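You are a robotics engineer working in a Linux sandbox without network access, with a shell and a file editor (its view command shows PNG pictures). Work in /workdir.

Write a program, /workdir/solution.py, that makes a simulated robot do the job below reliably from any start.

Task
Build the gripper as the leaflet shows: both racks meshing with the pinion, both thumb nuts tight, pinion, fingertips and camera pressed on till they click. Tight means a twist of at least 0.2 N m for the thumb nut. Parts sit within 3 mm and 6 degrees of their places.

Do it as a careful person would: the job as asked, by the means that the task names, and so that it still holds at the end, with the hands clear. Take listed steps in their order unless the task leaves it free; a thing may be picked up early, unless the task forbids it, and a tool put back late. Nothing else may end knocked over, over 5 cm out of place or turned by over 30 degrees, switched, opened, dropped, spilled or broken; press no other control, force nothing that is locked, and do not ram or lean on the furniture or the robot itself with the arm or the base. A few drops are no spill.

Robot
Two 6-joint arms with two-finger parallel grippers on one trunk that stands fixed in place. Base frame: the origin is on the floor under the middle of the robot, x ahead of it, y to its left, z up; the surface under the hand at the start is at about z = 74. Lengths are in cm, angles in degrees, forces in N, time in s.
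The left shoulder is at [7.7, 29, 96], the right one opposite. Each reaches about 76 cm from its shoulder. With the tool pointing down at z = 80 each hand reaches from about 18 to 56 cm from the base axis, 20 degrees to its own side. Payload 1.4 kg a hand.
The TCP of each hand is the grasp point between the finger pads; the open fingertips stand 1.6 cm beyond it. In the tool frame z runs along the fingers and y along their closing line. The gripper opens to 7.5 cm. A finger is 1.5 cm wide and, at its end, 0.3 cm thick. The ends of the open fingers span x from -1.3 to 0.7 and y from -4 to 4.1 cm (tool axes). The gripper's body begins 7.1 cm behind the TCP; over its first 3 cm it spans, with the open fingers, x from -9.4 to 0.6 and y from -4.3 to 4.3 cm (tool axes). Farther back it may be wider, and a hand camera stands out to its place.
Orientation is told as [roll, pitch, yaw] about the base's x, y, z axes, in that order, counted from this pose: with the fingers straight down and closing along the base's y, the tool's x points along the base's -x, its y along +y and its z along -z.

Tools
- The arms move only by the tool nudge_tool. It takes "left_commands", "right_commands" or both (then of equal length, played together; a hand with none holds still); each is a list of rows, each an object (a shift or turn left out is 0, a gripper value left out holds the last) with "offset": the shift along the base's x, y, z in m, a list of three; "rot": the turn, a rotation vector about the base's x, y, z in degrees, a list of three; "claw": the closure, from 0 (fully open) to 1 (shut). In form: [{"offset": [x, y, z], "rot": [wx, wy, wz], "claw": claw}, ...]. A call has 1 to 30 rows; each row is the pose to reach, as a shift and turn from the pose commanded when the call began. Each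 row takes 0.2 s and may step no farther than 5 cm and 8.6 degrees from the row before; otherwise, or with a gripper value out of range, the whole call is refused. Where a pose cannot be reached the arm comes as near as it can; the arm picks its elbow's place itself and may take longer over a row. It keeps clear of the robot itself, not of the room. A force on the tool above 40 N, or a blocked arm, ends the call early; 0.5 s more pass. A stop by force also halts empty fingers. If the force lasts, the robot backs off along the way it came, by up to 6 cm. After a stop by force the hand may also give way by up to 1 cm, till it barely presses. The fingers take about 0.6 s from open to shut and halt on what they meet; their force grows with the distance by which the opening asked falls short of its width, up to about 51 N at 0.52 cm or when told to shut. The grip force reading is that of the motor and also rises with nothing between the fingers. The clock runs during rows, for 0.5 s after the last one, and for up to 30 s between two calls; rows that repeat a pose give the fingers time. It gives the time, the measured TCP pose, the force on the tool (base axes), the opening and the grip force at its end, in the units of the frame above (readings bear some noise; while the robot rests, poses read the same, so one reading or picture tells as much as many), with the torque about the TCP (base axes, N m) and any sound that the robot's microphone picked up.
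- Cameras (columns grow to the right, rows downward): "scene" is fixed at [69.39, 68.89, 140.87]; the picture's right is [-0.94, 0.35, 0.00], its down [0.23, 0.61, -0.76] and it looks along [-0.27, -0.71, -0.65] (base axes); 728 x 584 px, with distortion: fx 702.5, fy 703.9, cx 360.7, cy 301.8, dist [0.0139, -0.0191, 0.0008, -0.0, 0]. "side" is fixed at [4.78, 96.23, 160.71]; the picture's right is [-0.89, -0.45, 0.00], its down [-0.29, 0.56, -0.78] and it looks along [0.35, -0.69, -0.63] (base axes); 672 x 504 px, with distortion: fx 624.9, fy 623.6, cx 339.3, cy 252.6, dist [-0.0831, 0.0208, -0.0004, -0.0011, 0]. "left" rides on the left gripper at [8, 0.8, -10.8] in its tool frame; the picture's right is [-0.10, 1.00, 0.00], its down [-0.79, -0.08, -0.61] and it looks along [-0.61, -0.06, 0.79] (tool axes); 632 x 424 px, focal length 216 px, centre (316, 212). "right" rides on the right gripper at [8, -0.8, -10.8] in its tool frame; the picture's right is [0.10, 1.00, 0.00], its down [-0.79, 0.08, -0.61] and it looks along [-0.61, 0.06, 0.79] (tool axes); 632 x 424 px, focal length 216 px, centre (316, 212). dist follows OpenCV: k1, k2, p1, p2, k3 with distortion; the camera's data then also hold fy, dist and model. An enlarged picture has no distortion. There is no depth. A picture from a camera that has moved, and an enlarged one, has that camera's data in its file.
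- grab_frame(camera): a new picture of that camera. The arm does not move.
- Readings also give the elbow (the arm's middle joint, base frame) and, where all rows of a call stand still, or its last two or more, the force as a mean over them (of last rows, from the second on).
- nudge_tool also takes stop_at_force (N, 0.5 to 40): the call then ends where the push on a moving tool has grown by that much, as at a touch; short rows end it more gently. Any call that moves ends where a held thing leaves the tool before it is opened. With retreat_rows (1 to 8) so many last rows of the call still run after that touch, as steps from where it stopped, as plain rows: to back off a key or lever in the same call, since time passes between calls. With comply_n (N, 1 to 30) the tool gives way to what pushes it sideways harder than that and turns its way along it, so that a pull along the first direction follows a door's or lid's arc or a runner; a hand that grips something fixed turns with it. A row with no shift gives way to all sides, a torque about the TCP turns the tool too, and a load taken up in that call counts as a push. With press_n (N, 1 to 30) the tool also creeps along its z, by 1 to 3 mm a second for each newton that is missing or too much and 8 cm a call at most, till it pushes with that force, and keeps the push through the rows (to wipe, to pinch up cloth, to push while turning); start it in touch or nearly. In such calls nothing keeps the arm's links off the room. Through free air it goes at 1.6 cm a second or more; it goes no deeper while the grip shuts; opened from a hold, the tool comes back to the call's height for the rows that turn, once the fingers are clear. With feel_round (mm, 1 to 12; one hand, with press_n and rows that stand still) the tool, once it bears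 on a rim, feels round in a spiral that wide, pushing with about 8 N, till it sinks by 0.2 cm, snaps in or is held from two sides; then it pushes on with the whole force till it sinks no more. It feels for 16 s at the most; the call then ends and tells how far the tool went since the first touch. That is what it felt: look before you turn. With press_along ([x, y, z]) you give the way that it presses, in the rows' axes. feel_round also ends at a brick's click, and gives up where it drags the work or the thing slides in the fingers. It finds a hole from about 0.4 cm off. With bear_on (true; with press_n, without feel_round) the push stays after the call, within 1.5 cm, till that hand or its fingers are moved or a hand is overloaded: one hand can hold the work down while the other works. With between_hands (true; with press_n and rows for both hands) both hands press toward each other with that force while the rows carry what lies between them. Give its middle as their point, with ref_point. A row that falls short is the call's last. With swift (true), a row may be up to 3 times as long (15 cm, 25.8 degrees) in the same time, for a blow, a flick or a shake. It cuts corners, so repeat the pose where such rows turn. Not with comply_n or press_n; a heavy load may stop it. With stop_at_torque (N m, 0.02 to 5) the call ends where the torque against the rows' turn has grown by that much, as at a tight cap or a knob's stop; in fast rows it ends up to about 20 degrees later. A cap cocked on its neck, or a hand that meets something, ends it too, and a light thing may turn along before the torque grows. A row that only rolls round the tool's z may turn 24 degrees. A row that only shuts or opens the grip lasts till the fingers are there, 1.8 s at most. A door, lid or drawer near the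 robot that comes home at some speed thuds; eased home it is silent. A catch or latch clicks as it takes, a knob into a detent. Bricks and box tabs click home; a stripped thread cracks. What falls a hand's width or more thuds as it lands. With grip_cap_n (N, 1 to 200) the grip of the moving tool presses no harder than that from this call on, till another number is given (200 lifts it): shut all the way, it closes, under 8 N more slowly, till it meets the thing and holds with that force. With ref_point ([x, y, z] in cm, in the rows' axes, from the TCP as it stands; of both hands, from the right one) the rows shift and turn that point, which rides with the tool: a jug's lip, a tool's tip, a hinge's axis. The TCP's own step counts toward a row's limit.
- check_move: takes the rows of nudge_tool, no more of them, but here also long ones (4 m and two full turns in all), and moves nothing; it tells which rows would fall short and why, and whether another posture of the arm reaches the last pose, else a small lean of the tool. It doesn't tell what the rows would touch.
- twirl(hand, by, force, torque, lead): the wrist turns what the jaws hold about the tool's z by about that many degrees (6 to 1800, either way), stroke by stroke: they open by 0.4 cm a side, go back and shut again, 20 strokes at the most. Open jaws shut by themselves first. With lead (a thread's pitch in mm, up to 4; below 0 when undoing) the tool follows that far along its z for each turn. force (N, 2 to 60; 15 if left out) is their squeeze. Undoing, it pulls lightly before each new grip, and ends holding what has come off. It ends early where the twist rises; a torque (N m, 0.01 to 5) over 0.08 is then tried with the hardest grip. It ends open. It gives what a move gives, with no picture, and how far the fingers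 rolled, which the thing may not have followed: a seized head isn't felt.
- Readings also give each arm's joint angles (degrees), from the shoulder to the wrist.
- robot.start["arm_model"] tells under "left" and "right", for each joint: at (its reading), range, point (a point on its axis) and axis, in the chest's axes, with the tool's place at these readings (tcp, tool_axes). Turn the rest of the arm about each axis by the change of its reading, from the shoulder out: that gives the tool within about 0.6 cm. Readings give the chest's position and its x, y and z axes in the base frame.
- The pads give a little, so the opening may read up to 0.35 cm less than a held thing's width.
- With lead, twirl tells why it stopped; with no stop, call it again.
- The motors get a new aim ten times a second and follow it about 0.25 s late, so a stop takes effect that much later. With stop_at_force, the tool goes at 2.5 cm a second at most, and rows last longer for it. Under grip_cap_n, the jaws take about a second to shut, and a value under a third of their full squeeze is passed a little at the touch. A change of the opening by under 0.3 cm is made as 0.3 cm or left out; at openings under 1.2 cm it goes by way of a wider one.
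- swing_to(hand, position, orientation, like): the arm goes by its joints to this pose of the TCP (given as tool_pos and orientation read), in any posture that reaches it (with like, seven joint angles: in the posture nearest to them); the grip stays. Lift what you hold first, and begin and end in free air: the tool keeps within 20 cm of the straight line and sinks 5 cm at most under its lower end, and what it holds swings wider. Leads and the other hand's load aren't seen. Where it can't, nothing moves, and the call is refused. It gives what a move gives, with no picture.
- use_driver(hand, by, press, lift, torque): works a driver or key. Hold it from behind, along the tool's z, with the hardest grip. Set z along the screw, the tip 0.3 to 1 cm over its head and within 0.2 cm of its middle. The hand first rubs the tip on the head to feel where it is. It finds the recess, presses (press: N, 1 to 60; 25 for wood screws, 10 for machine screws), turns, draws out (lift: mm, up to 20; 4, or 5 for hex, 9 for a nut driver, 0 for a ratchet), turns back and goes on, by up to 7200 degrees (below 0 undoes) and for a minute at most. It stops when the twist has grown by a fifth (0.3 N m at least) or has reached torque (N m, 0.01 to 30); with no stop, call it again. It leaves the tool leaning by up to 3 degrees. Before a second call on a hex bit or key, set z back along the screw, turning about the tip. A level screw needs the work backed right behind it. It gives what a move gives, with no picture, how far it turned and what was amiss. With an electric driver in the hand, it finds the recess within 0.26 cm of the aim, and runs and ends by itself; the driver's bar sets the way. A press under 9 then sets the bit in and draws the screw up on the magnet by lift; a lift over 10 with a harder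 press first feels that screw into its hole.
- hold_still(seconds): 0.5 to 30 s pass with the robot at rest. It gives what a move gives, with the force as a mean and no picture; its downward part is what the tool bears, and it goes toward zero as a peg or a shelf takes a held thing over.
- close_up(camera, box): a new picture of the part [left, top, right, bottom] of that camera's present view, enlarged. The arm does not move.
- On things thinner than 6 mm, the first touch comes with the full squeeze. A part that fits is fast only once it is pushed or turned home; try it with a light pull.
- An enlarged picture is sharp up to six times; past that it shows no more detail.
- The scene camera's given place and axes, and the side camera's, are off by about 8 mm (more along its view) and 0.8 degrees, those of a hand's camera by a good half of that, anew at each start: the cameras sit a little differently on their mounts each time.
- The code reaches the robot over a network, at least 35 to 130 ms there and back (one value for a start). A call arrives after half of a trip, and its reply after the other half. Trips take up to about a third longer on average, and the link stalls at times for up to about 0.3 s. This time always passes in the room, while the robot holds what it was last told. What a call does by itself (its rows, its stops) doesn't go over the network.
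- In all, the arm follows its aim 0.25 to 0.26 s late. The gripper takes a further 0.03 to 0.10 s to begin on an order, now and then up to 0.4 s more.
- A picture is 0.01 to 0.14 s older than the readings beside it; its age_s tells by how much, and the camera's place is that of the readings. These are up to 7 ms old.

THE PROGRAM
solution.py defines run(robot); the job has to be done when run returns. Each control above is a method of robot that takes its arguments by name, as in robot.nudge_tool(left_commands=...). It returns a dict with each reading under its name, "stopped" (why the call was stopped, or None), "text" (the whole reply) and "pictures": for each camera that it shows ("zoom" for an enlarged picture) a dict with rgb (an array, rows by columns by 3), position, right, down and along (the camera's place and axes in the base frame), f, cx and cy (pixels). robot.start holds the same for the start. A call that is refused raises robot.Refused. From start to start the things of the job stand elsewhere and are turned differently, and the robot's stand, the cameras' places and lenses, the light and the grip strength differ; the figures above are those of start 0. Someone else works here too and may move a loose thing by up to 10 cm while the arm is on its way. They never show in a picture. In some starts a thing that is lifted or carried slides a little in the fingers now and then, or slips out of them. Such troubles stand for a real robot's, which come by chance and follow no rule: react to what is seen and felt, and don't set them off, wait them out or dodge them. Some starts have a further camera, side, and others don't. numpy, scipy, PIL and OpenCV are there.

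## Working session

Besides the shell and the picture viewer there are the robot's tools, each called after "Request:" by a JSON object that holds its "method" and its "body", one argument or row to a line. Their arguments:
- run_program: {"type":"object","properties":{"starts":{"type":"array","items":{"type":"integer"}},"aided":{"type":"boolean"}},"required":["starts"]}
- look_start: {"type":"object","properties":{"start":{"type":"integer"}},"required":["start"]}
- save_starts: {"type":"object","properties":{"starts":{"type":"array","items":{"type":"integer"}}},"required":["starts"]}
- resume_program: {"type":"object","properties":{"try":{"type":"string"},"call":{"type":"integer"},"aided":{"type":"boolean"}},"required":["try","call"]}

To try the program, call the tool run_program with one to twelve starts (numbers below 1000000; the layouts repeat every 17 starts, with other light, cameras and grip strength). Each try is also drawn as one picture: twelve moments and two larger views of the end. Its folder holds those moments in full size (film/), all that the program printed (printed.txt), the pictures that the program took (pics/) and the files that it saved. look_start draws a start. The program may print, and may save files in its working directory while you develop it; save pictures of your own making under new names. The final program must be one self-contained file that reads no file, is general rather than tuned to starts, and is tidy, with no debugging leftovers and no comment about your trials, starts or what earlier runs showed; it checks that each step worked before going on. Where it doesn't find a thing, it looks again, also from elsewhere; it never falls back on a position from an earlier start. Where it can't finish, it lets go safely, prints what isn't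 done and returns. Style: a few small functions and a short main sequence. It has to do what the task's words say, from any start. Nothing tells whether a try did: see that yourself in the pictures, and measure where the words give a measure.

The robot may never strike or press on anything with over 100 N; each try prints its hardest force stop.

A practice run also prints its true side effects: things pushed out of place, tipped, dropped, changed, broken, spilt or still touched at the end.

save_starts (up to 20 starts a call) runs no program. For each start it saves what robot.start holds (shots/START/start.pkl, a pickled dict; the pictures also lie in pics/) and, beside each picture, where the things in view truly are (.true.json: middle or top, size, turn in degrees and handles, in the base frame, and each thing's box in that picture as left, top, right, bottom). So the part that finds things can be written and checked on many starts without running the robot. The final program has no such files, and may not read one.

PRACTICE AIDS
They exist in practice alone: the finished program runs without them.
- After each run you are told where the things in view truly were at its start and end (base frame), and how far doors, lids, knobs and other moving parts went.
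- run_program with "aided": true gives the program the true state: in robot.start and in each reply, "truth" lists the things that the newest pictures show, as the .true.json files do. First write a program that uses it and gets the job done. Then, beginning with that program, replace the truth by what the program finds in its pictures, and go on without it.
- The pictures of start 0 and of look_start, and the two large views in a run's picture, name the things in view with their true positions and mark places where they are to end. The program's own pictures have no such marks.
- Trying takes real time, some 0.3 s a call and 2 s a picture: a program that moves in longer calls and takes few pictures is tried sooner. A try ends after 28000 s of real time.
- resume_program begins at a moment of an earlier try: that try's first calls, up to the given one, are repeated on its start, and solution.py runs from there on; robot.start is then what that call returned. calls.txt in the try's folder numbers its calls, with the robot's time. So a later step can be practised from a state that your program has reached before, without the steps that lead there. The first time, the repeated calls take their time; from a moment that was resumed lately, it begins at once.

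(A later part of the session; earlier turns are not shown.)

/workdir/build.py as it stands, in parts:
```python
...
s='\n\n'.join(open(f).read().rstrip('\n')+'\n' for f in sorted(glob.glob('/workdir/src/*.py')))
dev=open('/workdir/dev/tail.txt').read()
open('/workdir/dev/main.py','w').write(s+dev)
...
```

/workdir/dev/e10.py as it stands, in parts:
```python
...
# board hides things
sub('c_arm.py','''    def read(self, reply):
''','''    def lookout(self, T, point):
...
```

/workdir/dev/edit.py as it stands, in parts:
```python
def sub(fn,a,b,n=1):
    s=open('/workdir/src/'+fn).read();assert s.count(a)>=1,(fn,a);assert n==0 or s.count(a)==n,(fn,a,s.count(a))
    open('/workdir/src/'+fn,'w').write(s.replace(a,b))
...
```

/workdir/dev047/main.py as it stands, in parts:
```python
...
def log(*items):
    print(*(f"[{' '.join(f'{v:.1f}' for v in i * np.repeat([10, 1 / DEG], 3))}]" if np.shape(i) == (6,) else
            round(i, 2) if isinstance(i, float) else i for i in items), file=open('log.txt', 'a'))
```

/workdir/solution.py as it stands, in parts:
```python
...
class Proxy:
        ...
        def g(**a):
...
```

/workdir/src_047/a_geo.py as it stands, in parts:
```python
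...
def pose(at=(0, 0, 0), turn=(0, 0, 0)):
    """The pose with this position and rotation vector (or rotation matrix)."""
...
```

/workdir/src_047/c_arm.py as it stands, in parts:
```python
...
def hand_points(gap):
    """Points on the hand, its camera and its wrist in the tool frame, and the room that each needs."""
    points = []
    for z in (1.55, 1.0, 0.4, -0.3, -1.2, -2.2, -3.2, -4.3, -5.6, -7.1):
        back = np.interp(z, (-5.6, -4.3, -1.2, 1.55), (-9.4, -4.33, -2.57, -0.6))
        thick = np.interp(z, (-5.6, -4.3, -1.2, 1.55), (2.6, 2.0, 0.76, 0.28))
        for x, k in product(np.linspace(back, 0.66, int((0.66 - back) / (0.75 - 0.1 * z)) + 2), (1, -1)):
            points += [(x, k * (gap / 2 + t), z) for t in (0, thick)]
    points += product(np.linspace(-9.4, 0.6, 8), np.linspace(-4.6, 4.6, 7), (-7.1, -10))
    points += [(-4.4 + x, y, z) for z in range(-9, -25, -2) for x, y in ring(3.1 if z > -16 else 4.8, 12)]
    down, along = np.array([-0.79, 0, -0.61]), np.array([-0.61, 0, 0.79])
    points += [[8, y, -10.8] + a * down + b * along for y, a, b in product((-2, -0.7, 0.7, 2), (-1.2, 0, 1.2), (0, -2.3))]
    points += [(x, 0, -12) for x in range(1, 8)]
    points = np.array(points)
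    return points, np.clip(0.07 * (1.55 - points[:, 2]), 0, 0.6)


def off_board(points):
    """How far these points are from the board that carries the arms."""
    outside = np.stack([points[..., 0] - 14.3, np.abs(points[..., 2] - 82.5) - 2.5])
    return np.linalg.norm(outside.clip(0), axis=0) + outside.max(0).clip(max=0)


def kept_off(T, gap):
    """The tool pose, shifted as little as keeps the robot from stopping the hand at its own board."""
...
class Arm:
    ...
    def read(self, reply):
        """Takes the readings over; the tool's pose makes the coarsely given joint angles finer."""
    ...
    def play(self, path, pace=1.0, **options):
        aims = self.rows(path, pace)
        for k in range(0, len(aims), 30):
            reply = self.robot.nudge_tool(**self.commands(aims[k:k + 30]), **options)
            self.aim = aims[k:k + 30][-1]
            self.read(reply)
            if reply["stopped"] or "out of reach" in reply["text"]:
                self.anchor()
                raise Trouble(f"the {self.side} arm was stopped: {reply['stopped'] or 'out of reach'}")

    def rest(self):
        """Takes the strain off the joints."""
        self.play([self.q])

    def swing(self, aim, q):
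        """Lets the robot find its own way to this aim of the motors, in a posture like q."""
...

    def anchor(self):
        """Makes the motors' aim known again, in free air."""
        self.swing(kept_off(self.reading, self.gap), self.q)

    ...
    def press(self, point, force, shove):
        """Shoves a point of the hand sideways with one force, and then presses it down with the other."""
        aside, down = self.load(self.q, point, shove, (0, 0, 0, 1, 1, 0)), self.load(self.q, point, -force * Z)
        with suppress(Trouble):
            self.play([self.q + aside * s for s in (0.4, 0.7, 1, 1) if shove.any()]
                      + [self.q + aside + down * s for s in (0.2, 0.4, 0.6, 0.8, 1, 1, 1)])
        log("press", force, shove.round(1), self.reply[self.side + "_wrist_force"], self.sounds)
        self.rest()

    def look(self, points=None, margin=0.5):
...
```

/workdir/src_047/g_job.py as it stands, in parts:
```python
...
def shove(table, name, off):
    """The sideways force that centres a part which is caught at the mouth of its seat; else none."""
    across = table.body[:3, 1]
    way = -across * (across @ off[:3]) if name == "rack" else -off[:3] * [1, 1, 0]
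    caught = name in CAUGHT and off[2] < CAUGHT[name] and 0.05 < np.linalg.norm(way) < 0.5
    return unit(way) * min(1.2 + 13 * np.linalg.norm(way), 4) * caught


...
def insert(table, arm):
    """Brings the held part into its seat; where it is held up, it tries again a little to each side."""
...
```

```bash
cd /workdir && sed -n 296,350p runs/047_start100/log.txt | grep -v "^side\|^refit\|^body" | cut -c1-170; echo; grep -n -B9 -A3 "TROUBLE the right arm" runs/047_start94/log.txt | cut -c1-170; echo;  grep -B6 -A3 "TROUBLE the tip is" runs/047_start10[01]/log.txt | cut -c23-170; cat > dev/rep.py <<'E'
"python3 dev/rep.py RUN side lo hi: the readings of these calls"
import re,sys
run,s,lo,hi=sys.argv[1],sys.argv[2],int(sys.argv[3]),int(sys.argv[4])
for b in re.split(r'(?m)^#(?=\d+ )',open(f'/workdir/runs/{run}/replies.txt').read())[1:]:
    if lo<=int(b.split()[0])<=hi:
        L=b.split('\n');g=lambda k:next((l.split(': ',1)[1] for l in L if l.startswith(s+k)),'')
        if g('_tool_pos'): print(L[0].split()[0],L[0].split()[1][:5],L[0].split()[-1],g('_tool_pos'),g('_orientation'),g('_wrist_force'),g('_finger_gap'),g('_joint'),' | '.join(l[:150] for l in L[1:] if l and not re.match(r'(left_|right_|chest|t:|stops so|\w+ joints allow)',l))[:200])
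E
python3 dev/rep.py 047_start100 left 484 499; python3 dev/rep.py 047_start94 right 1330 1342
```

```text
held 1 0.65 0.65 [-0.1 -0.0 0.0 0.1 -0.1 -0.0] gap -0.04
sink [2.1 -1.1 4.6 0.2 0.5 0.2]
press 8 [-2.6  3.1 -0. ] [3.0, -4.1, 14.4] 
held 1 0.67 0.67 [-0.0 -0.0 0.0 0.0 0.1 -0.0] gap -0.04
sink [2.1 -1.1 4.6 0.1 0.5 0.2]
line_up 0 beside 0.38 tilt 0.29 gap -0.36
lift -0.91 -1.38 0.08
lift -0.91 -1.86 0.93
held 1 0.68 0.68 [-0.4 0.0 0.2 -0.1 -0.4 0.5] gap -0.04
line_up 1 beside 0.4 tilt 0.54 gap 0.5
held 1 0.67 0.67 [0.1 -0.1 -0.0 0.2 0.1 -0.1] gap -0.04
line_up 2 beside 0.05 tilt 0.35 gap 0.35
held 1 0.67 0.67 [-0.1 -0.0 0.2 0.1 -0.1 0.1] gap -0.04
line_up 3 beside 0.05 tilt 0.08 gap 0.33
held 1 0.69 0.69 [-0.1 -0.1 0.3 0.2 -0.0 0.2] gap -0.04
sink [-0.1 1.0 4.8 0.5 0.2 0.1]
press 5 [ 1.5 -1.8  0. ] [-3.9, 4.7, 6.1] 
held 1 0.67 0.67 [0.1 -0.0 0.0 -0.0 0.4 -0.1] gap -0.04
sink [2.8 -1.4 4.7 0.3 -0.2 0.2]
press 5 [-2.6  3.1  0. ] [-0.2, 0.6, 9.0] 
#496 stopped: stopped in row 1 (left hand): the force on the tool passed its limit at 40 N (the readings are from after the stop); the commanded pose is now the measured 
TROUBLE the left arm was stopped: stopped in row 1 (left hand): the force on the tool passed its limit at 40 N (the readings are from after the stop); the commanded pose 
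held 0 0.71 0.71 [-0.1 0.0 -0.3 0.1 -0.2 0.2] gap -0.04
put [-2.6 1.2 -1.1 0.4 0.4 0.2]
identify [34.6  1.5 74.8] 4.95 [('rack', 13.5), ('rack', 13.5)]
== rack right 1 w 0.81 at [35.  2. 76.] lean -1 0
pick 0.74 12.03 [0.0 1.3 -0.4 0.2 -0.1 0.8]
other way 1.88 10.46
pick 0.78 12.96 [-0.5 -0.0 -0.1 0.1 0.0 0.0]
other way 1.65 11.27
settled [1.1 0.6 -1.2 0.0 0.0 0.2]
held 0 0.6 0.6 [-0.6 -0.1 1.1 -0.2 -1.4 0.5] gap -0.11
held 0 0.64 0.64 [-0.9 -0.1 0.5 0.6 -1.3 -0.1] gap -0.11
helper 270 70 13 -4.38 -4.89

672-body 0.64 [0.2 0.5 0.1 -0.1 0.1 -0.1]
673-side 0.65 [0.3 2.5 2.6 0.0 0.4 -0.3]
674-refit finger 2 0.69 [-0.1 0.4 0.0 0.0 0.4 0.5]
675-refit finger 1 0.66 [-0.2 0.2 -0.7 -0.1 0.4 0.4]
676-refit finger 2 0.69 [-0.1 0.4 0.0 0.0 0.4 0.5]
677-TRUE call 1332 t 2049.7
678-STEP 13 call 1332 t 2049.7 cpu 161
679-== tip right 2 w 2.28 at [33.  2. 75.] lean 50 -40
680-pick 0.71 4.85 [2.2 -0.4 0.7 0.6 0.2 -0.1]
681:TROUBLE the right arm was stopped: out of reach call 1338 t 2069.9
682-identify [32.8  2.2 74.8] 3.22 [('tip', 6.2), ('tip', 6.2)]
683-== tip left 3 w 2.28 at [33.  2. 75.] lean 1 0
684-pick 0.61 5.18 [-2.1 -0.3 -0.4 0.1 -0.1 -0.5]

txt-refit tip 2 0.64 [0.3 -0.1 0.2 0.3 -0.7 -0.2]
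txt-refit tip 1 0.66 [0.8 -0.1 -1.3 0.0 0.2 -0.3]
txt-TRUE call 1591 t 2197.7
txt-STEP 14 call 1591 t 2197.7 cpu 210
txt-== tip right 3 w 2.28 at [ 49. -19.  75.] lean 0 0
txt-pick 0.05 -3.0 [17.4 -19.4 -0.5 0.0 0.0 -2.9]
txt:TROUBLE the tip is not where it was call 1594 t 2211.3
txt-identify [ 52.3 -23.6  74.8] 3.24 [('tip', 5.8), ('tip', 5.8)]
txt-== tip right 3 w 2.28 at [ 52. -24.  75.] lean 10 10
txt-pick 0.67 7.57 [-0.5 -1.2 -2.0 -0.0 -0.0 -0.2]

txt-settled [-0.5 -0.6 -3.4 -0.2 0.1 -0.0]
txt-held 0 0.48 0.48 [-0.2 0.6 -0.4 -0.1 -0.1 -0.1] gap -0.18
txt-held 0 0.47 0.47 [-0.0 0.0 0.0 -0.0 0.0 -0.1] gap -0.18
txt-put [-4.0 0.4 -1.2 -0.2 0.7 -0.0]
txt-== tip left 2 w 2.28 at [ 33. -28.  75.] lean 50 -40
txt-pick 0.12 -1.15 [12.0 -5.9 11.8 -0.1 -0.0 -1.3]
txt:TROUBLE the tip is not where it was call 1334 t 1866.4
txt-identify [ 38.7 -26.4  74.8] 3.03 [('tip', 5.9), ('tip', 5.9)]
txt-identify [ 38.6 -26.3  74.8] 3.03 [('tip', 6.8), ('tip', 6.8)]
txt-== tip right 3 w 2.28 at [ 38. -26.  75.] lean 1 0
486 nudge rows=6 [38.51, -8.47, 81.81] [-0.4, -18.2, -50.1] [-3.5, 3.5, -0.4] 1.1 [49.7, 51.5, 0.0, 67.1, 43.3, 89.4, -0.4] 
490 nudge rows=11 [38.78, -8.6, 81.69] [-0.1, -18.8, -50.1] [-3.9, 4.7, 6.1] 1.1 [49.6, 51.6, 0.0, 67.2, 42.4, 89.8, -0.4] 
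491 nudge rows=1 [38.78, -8.65, 81.77] [-0.2, -19.0, -50.0] [-1.2, 0.5, 0.8] 1.1 [49.6, 51.5, 0.0, 67.2, 42.4, 89.7, -0.4] 
495 nudge rows=11 [38.6, -8.56, 81.63] [-0.4, -18.5, -50.2] [-0.2, 0.6, 9.0] 1.1 [49.7, 51.6, 0.0, 67.3, 42.6, 89.5, -0.5] 
496 nudge rows=2 [38.5, -8.46, 81.29] [-0.4, -18.0, -50.1] [-0.2, 0.2, 1.4] 1.1 [49.6, 52.0, 0.0, 67.4, 42.6, 89.4, -0.4] stopped in row 1 (left hand): the force on the tool passed its limit at 40 N (the readings are from after the stop); the commanded pose is now the mea
497 swing rows=0 [38.52, -8.46, 81.3] [-0.4, -18.1, -50.1] [-0.1, -0.2, -0.1] 1.1 [49.6, 51.9, 0.0, 67.4, 42.6, 89.5, -0.4] 
498 nudge rows=1 [38.52, -8.46, 81.31] [-0.4, -18.1, -50.1] [-0.1, 0.6, -0.3] 1.1 [49.6, 51.9, 0.0, 67.4, 42.6, 89.5, -0.4] 
499 nudge rows=8 [38.33, -8.31, 85.56] [-0.4, -18.8, -50.1] [1.2, -0.6, -1.3] 1.1 [49.7, 48.0, 0.0, 64.7, 48.5, 89.5, -0.4] 
1333 nudge rows=30 [20.55, 1.87, 94.78] [-1.6, -45.8, 78.9] [0.0, 0.1, 0.6] 3.11 [62.0, -11.0, 0.0, 131.2, 14.9, 79.6, -11.9] 
1334 nudge rows=5 [20.55, 1.87, 94.78] [-1.6, -45.8, 78.9] [-1.1, -1.4, 0.0] 3.11 [62.0, -10.9, 0.0, 131.2, 14.9, 79.6, -11.9] 
1335 nudge rows=21 [31.99, 2.13, 78.86] [-3.9, -47.8, -12.1] [-0.7, -1.6, -0.3] 4.12 [64.1, 38.6, 0.0, 104.7, 27.3, 137.3, 73.9] 
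1337 nudge rows=6 [31.79, 2.13, 76.67] [-2.9, -48.1, -13.8] [-0.6, -3.4, 1.4] 4.12 [64.5, 41.7, 0.0, 105.5, 24.0, 137.6, 75.6] right hand out of reach, approached as far as the arm can: row 6 (row 6: the arm would meet the robot's body; short by 0.8 cm and 1.0 degrees)
1338 swing rows=0 [31.93, 2.0, 76.7] [-2.9, -48.1, -14.0] [-2.2, -0.6, 0.8] 4.12 [64.1, 41.7, 0.0, 105.5, 24.0, 137.5, 75.6] 
1339 nudge rows=1 [31.94, 2.0, 76.7] [-2.9, -48.1, -14.0] [-1.4, -1.0, 0.2] 4.12 [64.1, 41.7, 0.0, 105.5, 24.0, 137.5, 75.6] 
1340 nudge rows=1 [31.96, 1.99, 76.71] [-2.9, -48.1, -14.0] [-0.3, 0.5, 0.1] 4.12 [64.1, 41.7, 0.0, 105.5, 24.0, 137.5, 75.6] 
1341 nudge rows=7 [32.28, 2.14, 80.68] [-1.7, -48.4, -14.4] [-0.5, 0.0, -0.3] 4.12 [63.8, 35.8, 0.0, 104.8, 28.8, 137.5, 74.3] 
1342 nudge rows=30 [35.5, -44.5, 92.94] [-9.4, -15.2, -43.3] [1.6, 0.0, -2.2] 4.12 [-21.7, 12.1, 0.0, 102.2, 54.9, 104.3, 21.5] 
```

```bash
cd /workdir && cat > /tmp/e.py <<'E'
import sys;sys.path.insert(0,'/workdir/dev')
from edit import *
f='c_arm.py'
sub(f,'''product((-2, -0.7, 0.7, 2), (-1.2, 0, 1.2), (0, -2.3))]''','''product((-2.8, -1, 1, 2.8), (-1.2, 0.5, 2.2), (0, -3.4))]''')
sub(f,'''    """How far these points are from the board that carries the arms."""
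    outside = np.stack([points[..., 0] - 14.3, np.abs(points[..., 2] - 82.5) - 2.5])''','''    """How far these points are from the board that carries the arms, and from the space under it."""
    outside = np.stack([points[..., 0] - 14.3, points[..., 2] - 85])''')
sub(f,'''                self.anchor()
                raise Trouble''','''                self.anchor(1.5 * ("robot's body" in reply["text"]))
                raise Trouble''')
sub(f,'''    def anchor(self):
        """Makes the motors' aim known again, in free air."""
        self.swing(kept_off(self.reading, self.gap), self.q)''','''    def anchor(self, outward=0.0):
        """Makes the motors' aim known again, in free air, this much farther from the robot's body."""
        self.swing(kept_off(pose(outward * X) @ self.reading, self.gap), self.q)''')
sub(f,'''        log("press", force, shove.round(1), self.reply[self.side + "_wrist_force"], self.sounds)
        self.rest()
''','''            log("press", force, shove.round(1), self.reply[self.side + "_wrist_force"], self.sounds)
            self.rest()
''')
E
python3 /tmp/e.py; python3 build.py; cat build.py; cat dev/tail2.txt; cat dev/t_plan.py; grep -n "camera" runs/047_start93/log.txt | head
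```

```text
import glob,sys,re
s='\n\n'.join(open(f).read().rstrip('\n')+'\n' for f in sorted(glob.glob('/workdir/src/*.py')))
dev=open('/workdir/dev/tail.txt').read()
open('/workdir/dev/main.py','w').write(s+dev)
if sys.argv[1:]==['final']:
    out=[l for l in s.split('\n') if not re.match(r'\s*(log|checkpoint)\(',l) and not l.endswith('# dev')]
    open('/workdir/solution.py','w').write('\n'.join(out))
if sys.argv[1:]==['dev']:
    open('/workdir/solution.py','w').write(s+open('/workdir/dev/tail2.txt').read())
if sys.argv[1:]==['stress']:
    open('/workdir/solution.py','w').write(s+open('/workdir/dev/tail2.txt').read()+open('/workdir/dev/tail3.txt').read())


import pickle, sys, time, types
_run = run


def true(name):
    return "call %d t %s" % (Proxy.n, Proxy.t)


def log(*items):
    print(*(f"[{' '.join(f'{v:.1f}' for v in i * np.repeat([10, 1 / DEG], 3))}]" if isinstance(i, np.ndarray) and i.shape == (6,) else
            round(i, 2) if isinstance(i, float) else i for i in items), file=open('log.txt', 'a'))


class Proxy:
    n, t, table, truth = 0, 0, None, []

    def __init__(s, robot):
        s._r, s.start = robot, robot.start

    def __getattr__(s, k):
        if k.startswith('_'):
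            raise AttributeError(k)
        f = getattr(s._r, k)
        if isinstance(f, type):
            return f

        def g(**a):
            Proxy.n += 1
            if Proxy.n > 3600:
                raise Trouble('dev abort')
            r = f(**a)
            Proxy.t = r.get('t', Proxy.t)
            Proxy.truth = r.get('truth') or Proxy.truth
            with open('replies.txt', 'a') as o:
                o.write(f"#{Proxy.n} {k} {({x: y for x, y in a.items() if 'commands' not in x})} rows={len(a.get('left_commands', a.get('right_commands', [])))}\n{r['text']}\n")
            if r.get('stopped') or r.get('heard'):
                log('#%d' % Proxy.n, 'stopped:', r.get('stopped'), 'heard:', r.get('heard'))
            return r
        return g


def checkpoint(tag, side=None):
    table = Proxy.table
    keep = [(a.robot, a.reply, a.lens.smooth, a.lens.rgb) for a in table.arms]
    for a in table.arms:
        a.robot = a.reply = a.lens.smooth = a.lens.rgb = None
    if tag != 'hover':
        with suppress(Exception):
            pickle.dump((Proxy.n, table, side), open(f'{len(table.built)}{tag}_{Proxy.n}.pkl', 'wb'))
    for a, k in zip(table.arms, keep):
        a.robot, a.reply, a.lens.smooth, a.lens.rgb = k
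    if tag == 'begin':
        log('STEP', len(table.built), 'call', Proxy.n, 't', Proxy.t, 'cpu %.0f' % time.process_time())


def run(robot):
    np.set_printoptions(precision=2, suppress=True, linewidth=200)
    module = sys.modules['main'] = types.ModuleType('main')
    for c in (Table, Arm, Thing, Shape, Picture):
        c.__module__ = 'main'
        setattr(module, c.__name__, c)
    init = Table.__init__

    def grab(t, arms):
        init(t, arms)
        Proxy.table = Proxy.table or t
    Table.__init__ = grab
    pickle.dump(robot.start, open('start.pkl', 'wb'))
    try:
        _run(Proxy(robot))
    except Exception as e:
        import traceback
        log(traceback.format_exc())
        print('CRASH', repr(e)[:100])
    print('built', len(Proxy.table.built) - 1, 'calls', Proxy.n, 't', Proxy.t)
from hook import *
from main import *
for s in map(int,sys.argv[1:]):
    arms=[Arm(Fake(s),h) for h in('left','right')];tb=true_table(true_things(s),arms);t0=time.time()
    if os.path.exists(f'/workdir/data/s{s}.pkl'):
        S=pickle.load(open(f'/workdir/data/s{s}.pkl','rb'));P=[]
        for w in S['wide']:
            p=Picture(w['pic']);p.camera=inv(S['D'])@p.camera;p.blockers=[(jaws_shape(7.5),inv(S['D'])@w['tool'],.04)];P.append(p)
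        tb.chart(P)
    body=Thing('body',tb.body);tb.body=None;tb.loose.append(body);o=['%.1f %s'%(awkwardness(arms,body.T[None])[0],show(body.T))]
    for k,T in zip(range(6),work_places(tb,body)):
        if np.all(T==body.T): o.append('stay');break
        try: plan(tb,body,T);o.append('-> %d %.1f %s n%d'%(k,awkwardness(arms,T[None])[0],show(T),plan.info[1]));body.T=T;break
        except Trouble: pass
    else: o.append('STUCK')
    tb.loose.remove(body);tb.body=body.T;print(s,*o,'%.0fs'%(time.time()-t0));o=[]
    for name,_,_ in STEPS:
        th=min((t for t in tb.loose if t.name==name),key=lambda t:np.linalg.norm(t.middle-tb.body[:3,3]))
        try:
            arm,T,g,w,goal,last=plan(tb,th,tb.seat());o.append('%s %d:%.0f'%(name[:3],plan.info[1],plan.info[0]-4*plan.info[1])+(' L%d'%(-np.sign((goal@g)[2,0])*np.degrees(np.arccos(-(goal@g)[2,2].clip(-1,1)))) if name=='cover' else ''))
        except Trouble: o.append('%s FAIL(%.0f,%.0f)'%(name,*th.middle[:2]))
        tb.loose.remove(th);tb.built.append((name,inv(tb.body)@tb.seat()))
    print('   ',', '.join(o),'%.0fs'%(time.time()-t0))
27:identify [38.8 16.7 74.8] 3.01 [('camera', 5.1), ('camera', 3.5)]
749:== camera left 3 w 2.2 at [39. 17. 75.] lean 2 0
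756:== camera left 2 w 2.2 at [47. 21. 75.] lean 50 -40
763:== camera right 1 w 2.2 at [31. 18. 76.] lean 30 31
998:TROUBLE the camera does not go home call 1787 t 2290.0
1001:identify [48.2 -1.5 74.8] 3.14 [('camera', 5.6), ('camera', 5.5)]
1002:== camera left 1 w 2.2 at [48. -1. 76.] lean 1 -1
1041:refit camera 2 0.64 [-0.0 -0.9 0.7 -1.9 -0.8 -0.8]
1042:refit camera 1 0.6 [-0.2 -0.3 0.6 -0.4 -0.9 0.1]
```

```bash
cd /workdir/dev && export OMP_NUM_THREADS=1 && (python3 t_plan.py 0 1 2 3 4 5 6 7 8 > /tmp/p1.txt 2>&1 &) ; timeout 560 python3 t_plan.py 9 10 11 12 13 14 15 16 > /tmp/p2.txt 2>&1; sleep 15; cat /tmp/p1.txt /tmp/p2.txt | cut -c1-230
```

```text
9 inf (46.37 14.79 74.00 y-66.0 t0.0) -> 0 1.4 (38.00 10.00 74.00 y180.0 t0.0) n2 4s
    ser 2:4, pin 1:0, bea 1:0, rac 2:0, rac 2:1, spa 1:0, spa 1:0, cov 1:3 L19, nut 1:0, nut 2:0, fin 2:4, fin 2:0, tip 3:5, tip 2:6, cam 2:12 11s
10 3.1 (33.10 25.71 74.00 y-71.0 t0.0) -> 0 1.4 (38.00 -10.00 74.00 y0.0 t0.0) n1 4s
    ser 2:0, pin 1:0, bea 1:1, rac 2:1, rac 1:1, spa 1:7, spa 1:0, cov 1:3 L19, nut 1:5, nut 1:0, fin 1:0, fin 2:3, tip 3:5, tip 3:6, cam 2:12 10s
11 inf (60.88 5.15 74.00 y1.0 t0.0) -> 0 1.4 (38.00 -22.50 74.00 y-140.0 t0.0) n2 4s
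    ser 2:8, pin 1:2, bea 2:0, rac 1:1, rac 2:0, spa 2:0, spa 2:0, cov 1:3 L20, nut 1:0, nut 1:6, fin 1:1, fin 2:4, tip 3:5, tip 2:5, cam 2:12 13s
12 4.0 (47.93 14.09 74.00 y-103.0 t0.0) -> 0 1.4 (38.00 7.50 74.00 y20.0 t0.0) n1 5s
    ser 1:3, pin 1:0, bea 1:0, rac 2:4, rac 1:0, spa 1:0, spa 1:6, cov 1:3 L19, nut 1:0, nut 1:2, fin 2:3, fin 2:2, tip 3:5, tip 2:5, cam 2:12 14s
13 inf (52.61 33.28 74.00 y110.0 t0.0) -> 0 1.4 (43.00 30.00 74.00 y180.0 t0.0) n1 4s
    ser 1:0, pin 1:0, bea 1:0, rac 1:0, rac 1:0, spa 1:0, spa 1:0, cov 1:3 L19, nut 1:0, nut 1:0, fin 2:0, fin 2:0, tip 3:5, tip 3:5, cam 2:11 10s
14 6.0 (50.54 20.98 74.00 y-97.0 t0.0) -> 0 1.4 (38.00 -2.50 74.00 y140.0 t0.0) n1 4s
    ser 1:6, pin 1:0, bea 1:0, rac 1:0, rac 1:4, spa 1:0, spa 1:1, cov 1:3 L19, nut 1:0, nut 1:1, fin 2:2, fin 2:7, tip 3:5, tip 3:8, cam 2:12 10s
15 inf (56.90 15.95 74.00 y0.0 t0.0) -> 0 1.4 (38.00 -12.50 74.00 y20.0 t0.0) n2 5s
    ser 2:1, pin 1:0, bea 1:3, rac 2:0, rac 1:4, spa 2:0, spa 2:3, cov 1:17 L50, nut 1:0, nut 1:2, fin 1:4, fin 1:3, tip 3:5, tip 3:5, cam 2:12 12s
16 3.2 (39.78 5.84 74.00 y7.0 t0.0) -> 0 1.4 (38.00 5.00 74.00 y20.0 t0.0) n1 6s
    ser 1:1, pin 1:1, bea 1:1, rac 1:0, rac 1:0, spa 1:0, spa 1:1, cov 1:3 L19, nut 1:0, nut 1:1, fin 1:0, fin 1:2, tip 3:5, tip 3:5, cam 2:12 16s
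```

```bash
cd /workdir && sed -n 763,1042p runs/047_start93/log.txt | grep -v "^side\|^refit\|^body\|^held\|^lift" | cut -c1-120 | head -90;  sed -n 763,800p runs/047_start93/log.txt | grep "^side\|^body\|^held" | head -20
```

```text
== camera right 1 w 2.2 at [31. 18. 76.] lean 30 31
pick 0.65 6.43 [6.4 2.3 4.0 -0.4 0.1 -0.6]
pick 0.63 6.28 [-0.5 -0.6 0.1 -0.1 0.1 -0.0]
settled [1.0 0.6 -0.1 0.3 -0.1 -0.0]
helper 285 50 16 -3.05 -3.83
line_up 0 beside 3.39 tilt 4.26 gap 1.69
line_up 1 beside 0.53 tilt 1.25 gap 0.63
line_up 2 beside 0.63 tilt 1.74 gap 0.63
line_up 3 beside 0.6 tilt 1.71 gap 0.7
line_up 4 beside 0.5 tilt 1.61 gap 0.83
line_up 5 beside 0.57 tilt 1.94 gap 0.83
line_up 6 beside 0.59 tilt 2.0 gap 0.83
sink [0.5 -3.3 17.9 -0.5 1.0 -0.2]
line_up 0 beside 0.59 tilt 2.17 gap 0.69
line_up 1 beside 0.63 tilt 2.25 gap 0.66
line_up 2 beside 0.71 tilt 2.17 gap 0.61
line_up 3 beside 0.48 tilt 1.85 gap 0.89
line_up 4 beside 0.5 tilt 2.01 gap 0.92
line_up 5 beside 0.61 tilt 2.19 gap 0.77
line_up 6 beside 0.69 tilt 2.25 gap 0.72
sink [-0.6 -3.1 17.8 -0.4 1.2 -0.2]
line_up 0 beside 0.66 tilt 2.23 gap 0.68
line_up 1 beside 0.61 tilt 2.1 gap 0.73
line_up 2 beside 0.54 tilt 1.92 gap 0.85
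line_up 3 beside 0.54 tilt 2.22 gap 0.92
line_up 4 beside 0.64 tilt 2.33 gap 0.82
line_up 5 beside 0.67 tilt 2.31 gap 0.79
line_up 6 beside 0.67 tilt 2.4 gap 0.85
sink [-0.6 -3.3 18.1 -0.6 1.3 -0.5]
line_up 0 beside 0.61 tilt 2.51 gap 0.71
line_up 1 beside 0.56 tilt 2.63 gap 0.82
line_up 2 beside 0.57 tilt 2.32 gap 0.83
line_up 3 beside 0.54 tilt 2.31 gap 0.89
line_up 4 beside 0.59 tilt 2.29 gap 0.83
line_up 5 beside 0.61 tilt 2.36 gap 0.84
line_up 6 beside 0.69 tilt 2.65 gap 0.8
sink [-2.3 -3.4 18.5 -0.8 1.2 -0.3]
line_up 0 beside 0.82 tilt 2.56 gap 0.75
line_up 1 beside 0.77 tilt 2.51 gap 0.81
line_up 2 beside 0.73 tilt 2.56 gap 0.94
line_up 3 beside 0.8 tilt 2.67 gap 0.84
line_up 4 beside 0.76 tilt 2.64 gap 0.92
line_up 5 beside 0.78 tilt 2.79 gap 0.89
line_up 6 beside 0.73 tilt 2.64 gap 0.9
sink [-1.9 -3.4 18.7 -0.9 1.4 -0.2]
line_up 0 beside 0.71 tilt 2.82 gap 0.77
line_up 1 beside 0.75 tilt 2.71 gap 0.7
line_up 2 beside 0.76 tilt 2.63 gap 0.7
line_up 3 beside 0.58 tilt 2.24 gap 0.85
line_up 4 beside 0.59 tilt 2.25 gap 0.84
line_up 5 beside 0.53 tilt 2.14 gap 0.94
line_up 6 beside 0.55 tilt 2.07 gap 0.91
sink [-2.0 -3.6 18.3 -0.8 1.0 0.3]
line_up 0 beside 0.77 tilt 2.45 gap 0.73
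line_up 1 beside 0.75 tilt 2.54 gap 0.79
line_up 2 beside 0.63 tilt 2.46 gap 0.95
line_up 3 beside 0.68 tilt 2.42 gap 0.91
line_up 4 beside 0.68 tilt 2.36 gap 0.88
line_up 5 beside 0.7 tilt 2.38 gap 0.89
line_up 6 beside 0.8 tilt 2.53 gap 0.81
sink [-2.7 -3.5 18.6 -0.8 1.2 0.1]
TROUBLE the camera does not go home call 1787 t 2290.0
put [-3.6 0.5 -0.8 -0.3 0.3 0.2]
identify [48.2 -1.5 74.8] 3.14 [('camera', 5.6), ('camera', 5.5)]
== camera left 1 w 2.2 at [48. -1. 76.] lean 1 -1
pick 0.56 5.12 [-2.6 -3.3 -1.3 -0.7 0.2 -0.6]
pick 0.57 5.21 [-0.3 0.1 -1.0 -0.4 0.1 -0.1]
settled [0.3 -1.3 -0.6 0.0 -0.0 -0.2]
helper 90 70 11 -4.04 -4.91
line_up 0 beside 0.9 tilt 2.86 gap 2.34
line_up 1 beside 0.14 tilt 0.33 gap 0.14
line_up 2 beside 0.14 tilt 0.99 gap 0.72
line_up 3 beside 0.02 tilt 0.46 gap 0.7
sink [-0.2 -1.4 9.4 -1.1 -1.0 0.4]
#1849 stopped: None heard: snap
press 19 [ 0.4  3.  -0. ] [-1.9, -2.1, 16.3] snap
held 0 0.69 0.69 [-0.4 0.2 -1.1 -0.2 -3.2 0.2] gap -0.09
held 0 0.68 0.68 [0.0 0.0 -0.1 -0.3 -0.3 -0.2] gap -0.09
body 0.68 [5.4 0.8 2.7 -0.1 -0.7 0.1]
body 0.7 [0.0 -0.1 0.1 0.1 -0.0 0.2]
side 0.71 [-2.5 1.5 -3.4 0.2 0.1 -0.3]
held 1 0.7 0.7 [-0.1 -0.1 0.2 0.4 0.2 0.3] gap -0.09
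body 0.75 [-1.8 1.0 0.1 0.0 0.0 0.0]
side 0.7 [-0.6 -0.1 -3.5 -0.2 0.1 -0.4]
held 1 0.69 0.69 [-0.0 0.1 0.1 -0.3 0.1 -0.3] gap -0.09
body 0.73 [0.5 0.0 -0.1 0.0 -0.1 -0.1]
side 0.68 [-1.1 0.0 -3.5 -0.1 0.2 -0.3]
held 1 0.68 0.68 [-0.1 0.0 -0.0 0.0 -0.2 -0.0] gap -0.09
body 0.73 [-0.0 -0.0 0.1 -0.1 -0.0 -0.0]
side 0.67 [-1.0 0.0 -3.6 -0.1 0.3 -0.3]
held 1 0.63 0.63 [0.0 -0.0 -0.0 0.2 0.0 0.1] gap -0.09
body 0.73 [-0.4 -0.2 -0.2 0.0 0.1 0.0]
side 0.66 [-0.7 0.3 -3.5 -0.1 0.3 -0.4]
held 1 0.7 0.7 [0.0 -0.0 -0.1 -0.0 0.0 0.0] gap -0.09
body 0.72 [0.3 0.5 0.2 0.0 -0.0 0.1]
side 0.66 [-1.0 -0.3 -3.7 -0.2 0.4 -0.5]
```

```bash
cd /workdir && cat /tmp/p1.txt | cut -c1-200; grep -n "STEP 15" runs/047_start93/log.txt; python3 dev/rep.py 047_start93 right 1530 1590 | cut -c1-170 | tail -28
```

```text
0 inf (48.80 14.64 74.00 y-6.0 t0.0) -> 0 1.4 (35.50 -22.50 74.00 y-20.0 t0.0) n2 5s
    ser 2:0, pin 1:0, bea 2:0, rac 2:4, rac 2:0, spa 2:0, spa 1:6, cov 1:3 L19, nut 2:4, nut 1:0, fin 1:0, fin 2:2, tip 2:5, tip 2:6, cam 2:12 12s
1 1.5 (43.17 17.87 74.00 y-23.0 t0.0) stay 4s
    ser 2:1, pin 1:0, bea 1:0, rac 1:1, rac 1:1, spa 1:0, spa 1:0, cov 1:3 L19, nut 1:0, nut 2:0, fin 1:3, fin 2:0, tip 3:5, tip 2:5, cam 2:16 10s
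2 inf (41.45 6.32 74.00 y95.0 t0.0) -> 0 1.4 (40.50 7.50 74.00 y-120.0 t0.0) n1 5s
    ser 1:4, pin 1:0, bea 1:0, rac 1:0, rac 1:0, spa 1:0, spa 1:0, cov 1:3 L19, nut 1:0, nut 1:0, fin 1:1, fin 2:0, tip 3:5, tip FAIL(18,-4), cam 2:13 17s
3 inf (30.05 -3.17 74.00 y-94.0 t0.0) -> 0 1.4 (35.50 27.50 74.00 y-160.0 t0.0) n2 5s
    ser 2:0, pin 1:1, bea 1:0, rac 1:1, rac 1:1, spa 1:0, spa 1:1, cov 1:3 L19, nut 1:0, nut 2:0, fin 2:2, fin 2:0, tip 2:5, tip 2:5, cam 2:11 13s
4 1.8 (40.92 17.15 74.00 y5.0 t0.0) stay 3s
    ser 1:0, pin 1:6, bea 1:0, rac 1:0, rac 1:6, spa 1:1, spa 1:0, cov 1:3 L19, nut 1:0, nut 2:4, fin 1:0, fin 2:0, tip 3:5, tip 3:11, cam 2:15 9s
5 inf (29.65 16.37 74.00 y-86.0 t0.0) -> 0 1.4 (35.50 5.00 74.00 y160.0 t0.0) n1 4s
    ser 1:0, pin 1:0, bea 1:0, rac 1:1, rac 1:0, spa 1:0, spa 1:0, cov 1:7 L30, nut 1:0, nut 1:0, fin 1:5, fin 1:2, tip 3:5, tip 2:6, cam 1:12 11s
6 inf (31.25 6.58 74.00 y-85.0 t0.0) -> 0 1.4 (38.00 5.00 74.00 y40.0 t0.0) n1 4s
    ser 1:0, pin 1:3, bea 1:0, rac 1:0, rac 2:4, spa 1:0, spa 1:1, cov 1:3 L19, nut 1:3, nut 2:4, fin 2:4, fin 1:5, tip 3:5, tip 3:5, cam 2:12 14s
7 inf (38.17 20.04 74.00 y119.0 t0.0) -> 0 1.4 (38.00 17.50 74.00 y180.0 t0.0) n1 5s
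    ser 1:0, pin 1:0, bea 1:0, rac 1:0, rac 1:3, spa 1:0, spa 1:0, cov 1:3 L19, nut 1:0, nut 1:1, fin 1:2, fin 2:1, tip 3:5, tip 3:5, cam 2:12 15s
8 1.8 (37.23 7.25 74.00 y4.0 t0.0) stay 4s
    ser 2:0, pin 1:0, bea 1:0, rac 1:0, rac 1:1, spa 1:0, spa 1:2, cov 1:3 L19, nut 1:3, nut 1:0, fin 1:0, fin 1:1, tip 3:5, tip 2:5, cam 3:16 15s
748:STEP 15 call 1457 t 1965.1 cpu 185
1530 nudge rows=4 [37.43, 4.42, 81.38] [-1.4, -27.8, 98.3] [3.2, 3.6, -0.8] 2.11 [44.0, 39.9, 0.0, 89.9, 31.8, 68.7, -50.4] 
1531 nudge rows=4 [37.5, 4.62, 81.18] [-1.8, -28.1, 98.6] [-3.1, -4.4, 0.4] 2.11 [44.1, 40.2, 0.0, 89.9, 31.1, 68.6, -50.4] 
1535 nudge rows=4 [37.41, 4.39, 81.23] [-1.2, -27.7, 98.1] [-0.3, 0.6, -1.8] 2.11 [44.0, 40.1, 0.0, 89.8, 31.9, 68.6, -50.4] 
1536 nudge rows=4 [37.43, 4.64, 81.2] [-1.6, -28.0, 98.5] [-1.3, -1.6, 0.9] 2.11 [44.2, 40.3, 0.0, 89.8, 31.4, 68.6, -50.4] 
1540 nudge rows=4 [37.24, 4.4, 81.26] [-0.9, -27.5, 98.1] [4.5, 3.7, -1.1] 2.11 [44.1, 40.2, 0.0, 89.7, 32.4, 68.6, -50.4] 
1541 nudge rows=4 [37.4, 4.61, 81.18] [-1.5, -27.9, 98.4] [-0.8, -2.3, 1.6] 2.11 [44.2, 40.3, 0.0, 89.8, 31.5, 68.6, -50.3] 
1545 nudge rows=4 [37.34, 4.41, 81.32] [-0.9, -27.6, 98.1] [0.7, 0.2, -0.4] 2.11 [44.1, 40.2, 0.0, 89.5, 32.5, 68.6, -50.4] 
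1546 nudge rows=4 [37.42, 4.63, 81.22] [-1.5, -27.9, 98.4] [3.1, 1.1, 2.5] 2.11 [44.2, 40.3, 0.0, 89.6, 31.6, 68.6, -50.3] 
1550 nudge rows=6 [37.36, 4.56, 80.95] [-0.9, -28.0, 98.2] [-5.9, -5.9, 3.4] 2.11 [44.1, 40.7, 0.0, 89.6, 31.6, 68.3, -50.4] 
1554 nudge rows=4 [37.29, 4.39, 81.16] [-0.5, -27.7, 97.9] [1.9, 1.3, -0.8] 2.11 [44.0, 40.5, 0.0, 89.4, 32.6, 68.2, -50.4] 
1555 nudge rows=4 [37.36, 4.55, 81.0] [-0.9, -27.9, 98.1] [1.1, -1.6, 2.5] 2.11 [44.1, 40.6, 0.0, 89.7, 31.7, 68.3, -50.3] 
1559 nudge rows=4 [37.3, 4.39, 81.32] [-0.5, -27.7, 97.9] [0.5, 0.1, -1.8] 2.11 [44.0, 40.3, 0.0, 89.3, 32.7, 68.2, -50.4] 
1560 nudge rows=4 [37.29, 4.47, 80.99] [-1.1, -27.9, 98.2] [-1.0, -2.8, 2.1] 2.11 [44.1, 40.4, 0.0, 90.1, 31.4, 68.4, -50.3] 
1564 nudge rows=4 [37.39, 4.49, 81.55] [-1.2, -28.0, 98.2] [0.2, 0.4, -0.9] 2.11 [44.1, 39.9, 0.0, 89.6, 32.2, 68.4, -50.4] 
1565 nudge rows=4 [37.46, 4.7, 81.27] [-1.6, -28.2, 98.5] [-0.6, -0.6, 2.0] 2.11 [44.2, 40.2, 0.0, 89.8, 31.2, 68.5, -50.3] 
1569 nudge rows=4 [37.31, 4.49, 81.32] [-1.0, -27.8, 98.2] [-0.4, -0.6, -1.7] 2.11 [44.1, 40.1, 0.0, 89.6, 32.1, 68.4, -50.3] 
1570 nudge rows=4 [37.46, 4.71, 81.29] [-1.6, -28.2, 98.5] [-2.3, -3.1, 0.4] 2.11 [44.2, 40.3, 0.0, 89.7, 31.4, 68.5, -50.3] 
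1574 nudge rows=4 [37.29, 4.51, 81.3] [-1.0, -27.8, 98.2] [-1.2, -1.4, -1.4] 2.11 [44.2, 40.2, 0.0, 89.6, 32.2, 68.4, -50.3] 
1575 nudge rows=4 [37.33, 4.62, 81.14] [-1.4, -28.0, 98.4] [1.9, 0.3, 1.9] 2.11 [44.2, 40.2, 0.0, 90.0, 31.3, 68.5, -50.3] 
1579 nudge rows=4 [37.21, 4.41, 81.28] [-0.8, -27.6, 98.1] [4.6, 2.4, -1.0] 2.11 [44.2, 40.1, 0.0, 89.7, 32.4, 68.5, -50.3] 
1580 nudge rows=4 [37.26, 4.56, 81.06] [-1.2, -27.9, 98.1] [-1.4, -3.4, 1.3] 2.11 [44.3, 40.2, 0.0, 90.1, 31.3, 68.6, -50.1] 
1584 nudge rows=4 [37.18, 4.43, 81.29] [-0.9, -27.7, 98.0] [0.5, 0.2, -1.8] 2.11 [44.2, 40.0, 0.0, 90.0, 32.1, 68.5, -50.1] 
1585 nudge rows=4 [37.35, 4.69, 81.23] [-1.5, -28.1, 98.3] [-1.3, -3.9, 0.6] 2.11 [44.3, 40.1, 0.0, 90.1, 31.1, 68.6, -50.1] 
1589 nudge rows=6 [37.27, 4.58, 80.94] [-0.9, -28.2, 98.0] [-2.0, -2.8, 4.7] 2.11 [44.1, 40.5, 0.0, 90.1, 31.2, 68.2, -50.1] 
```

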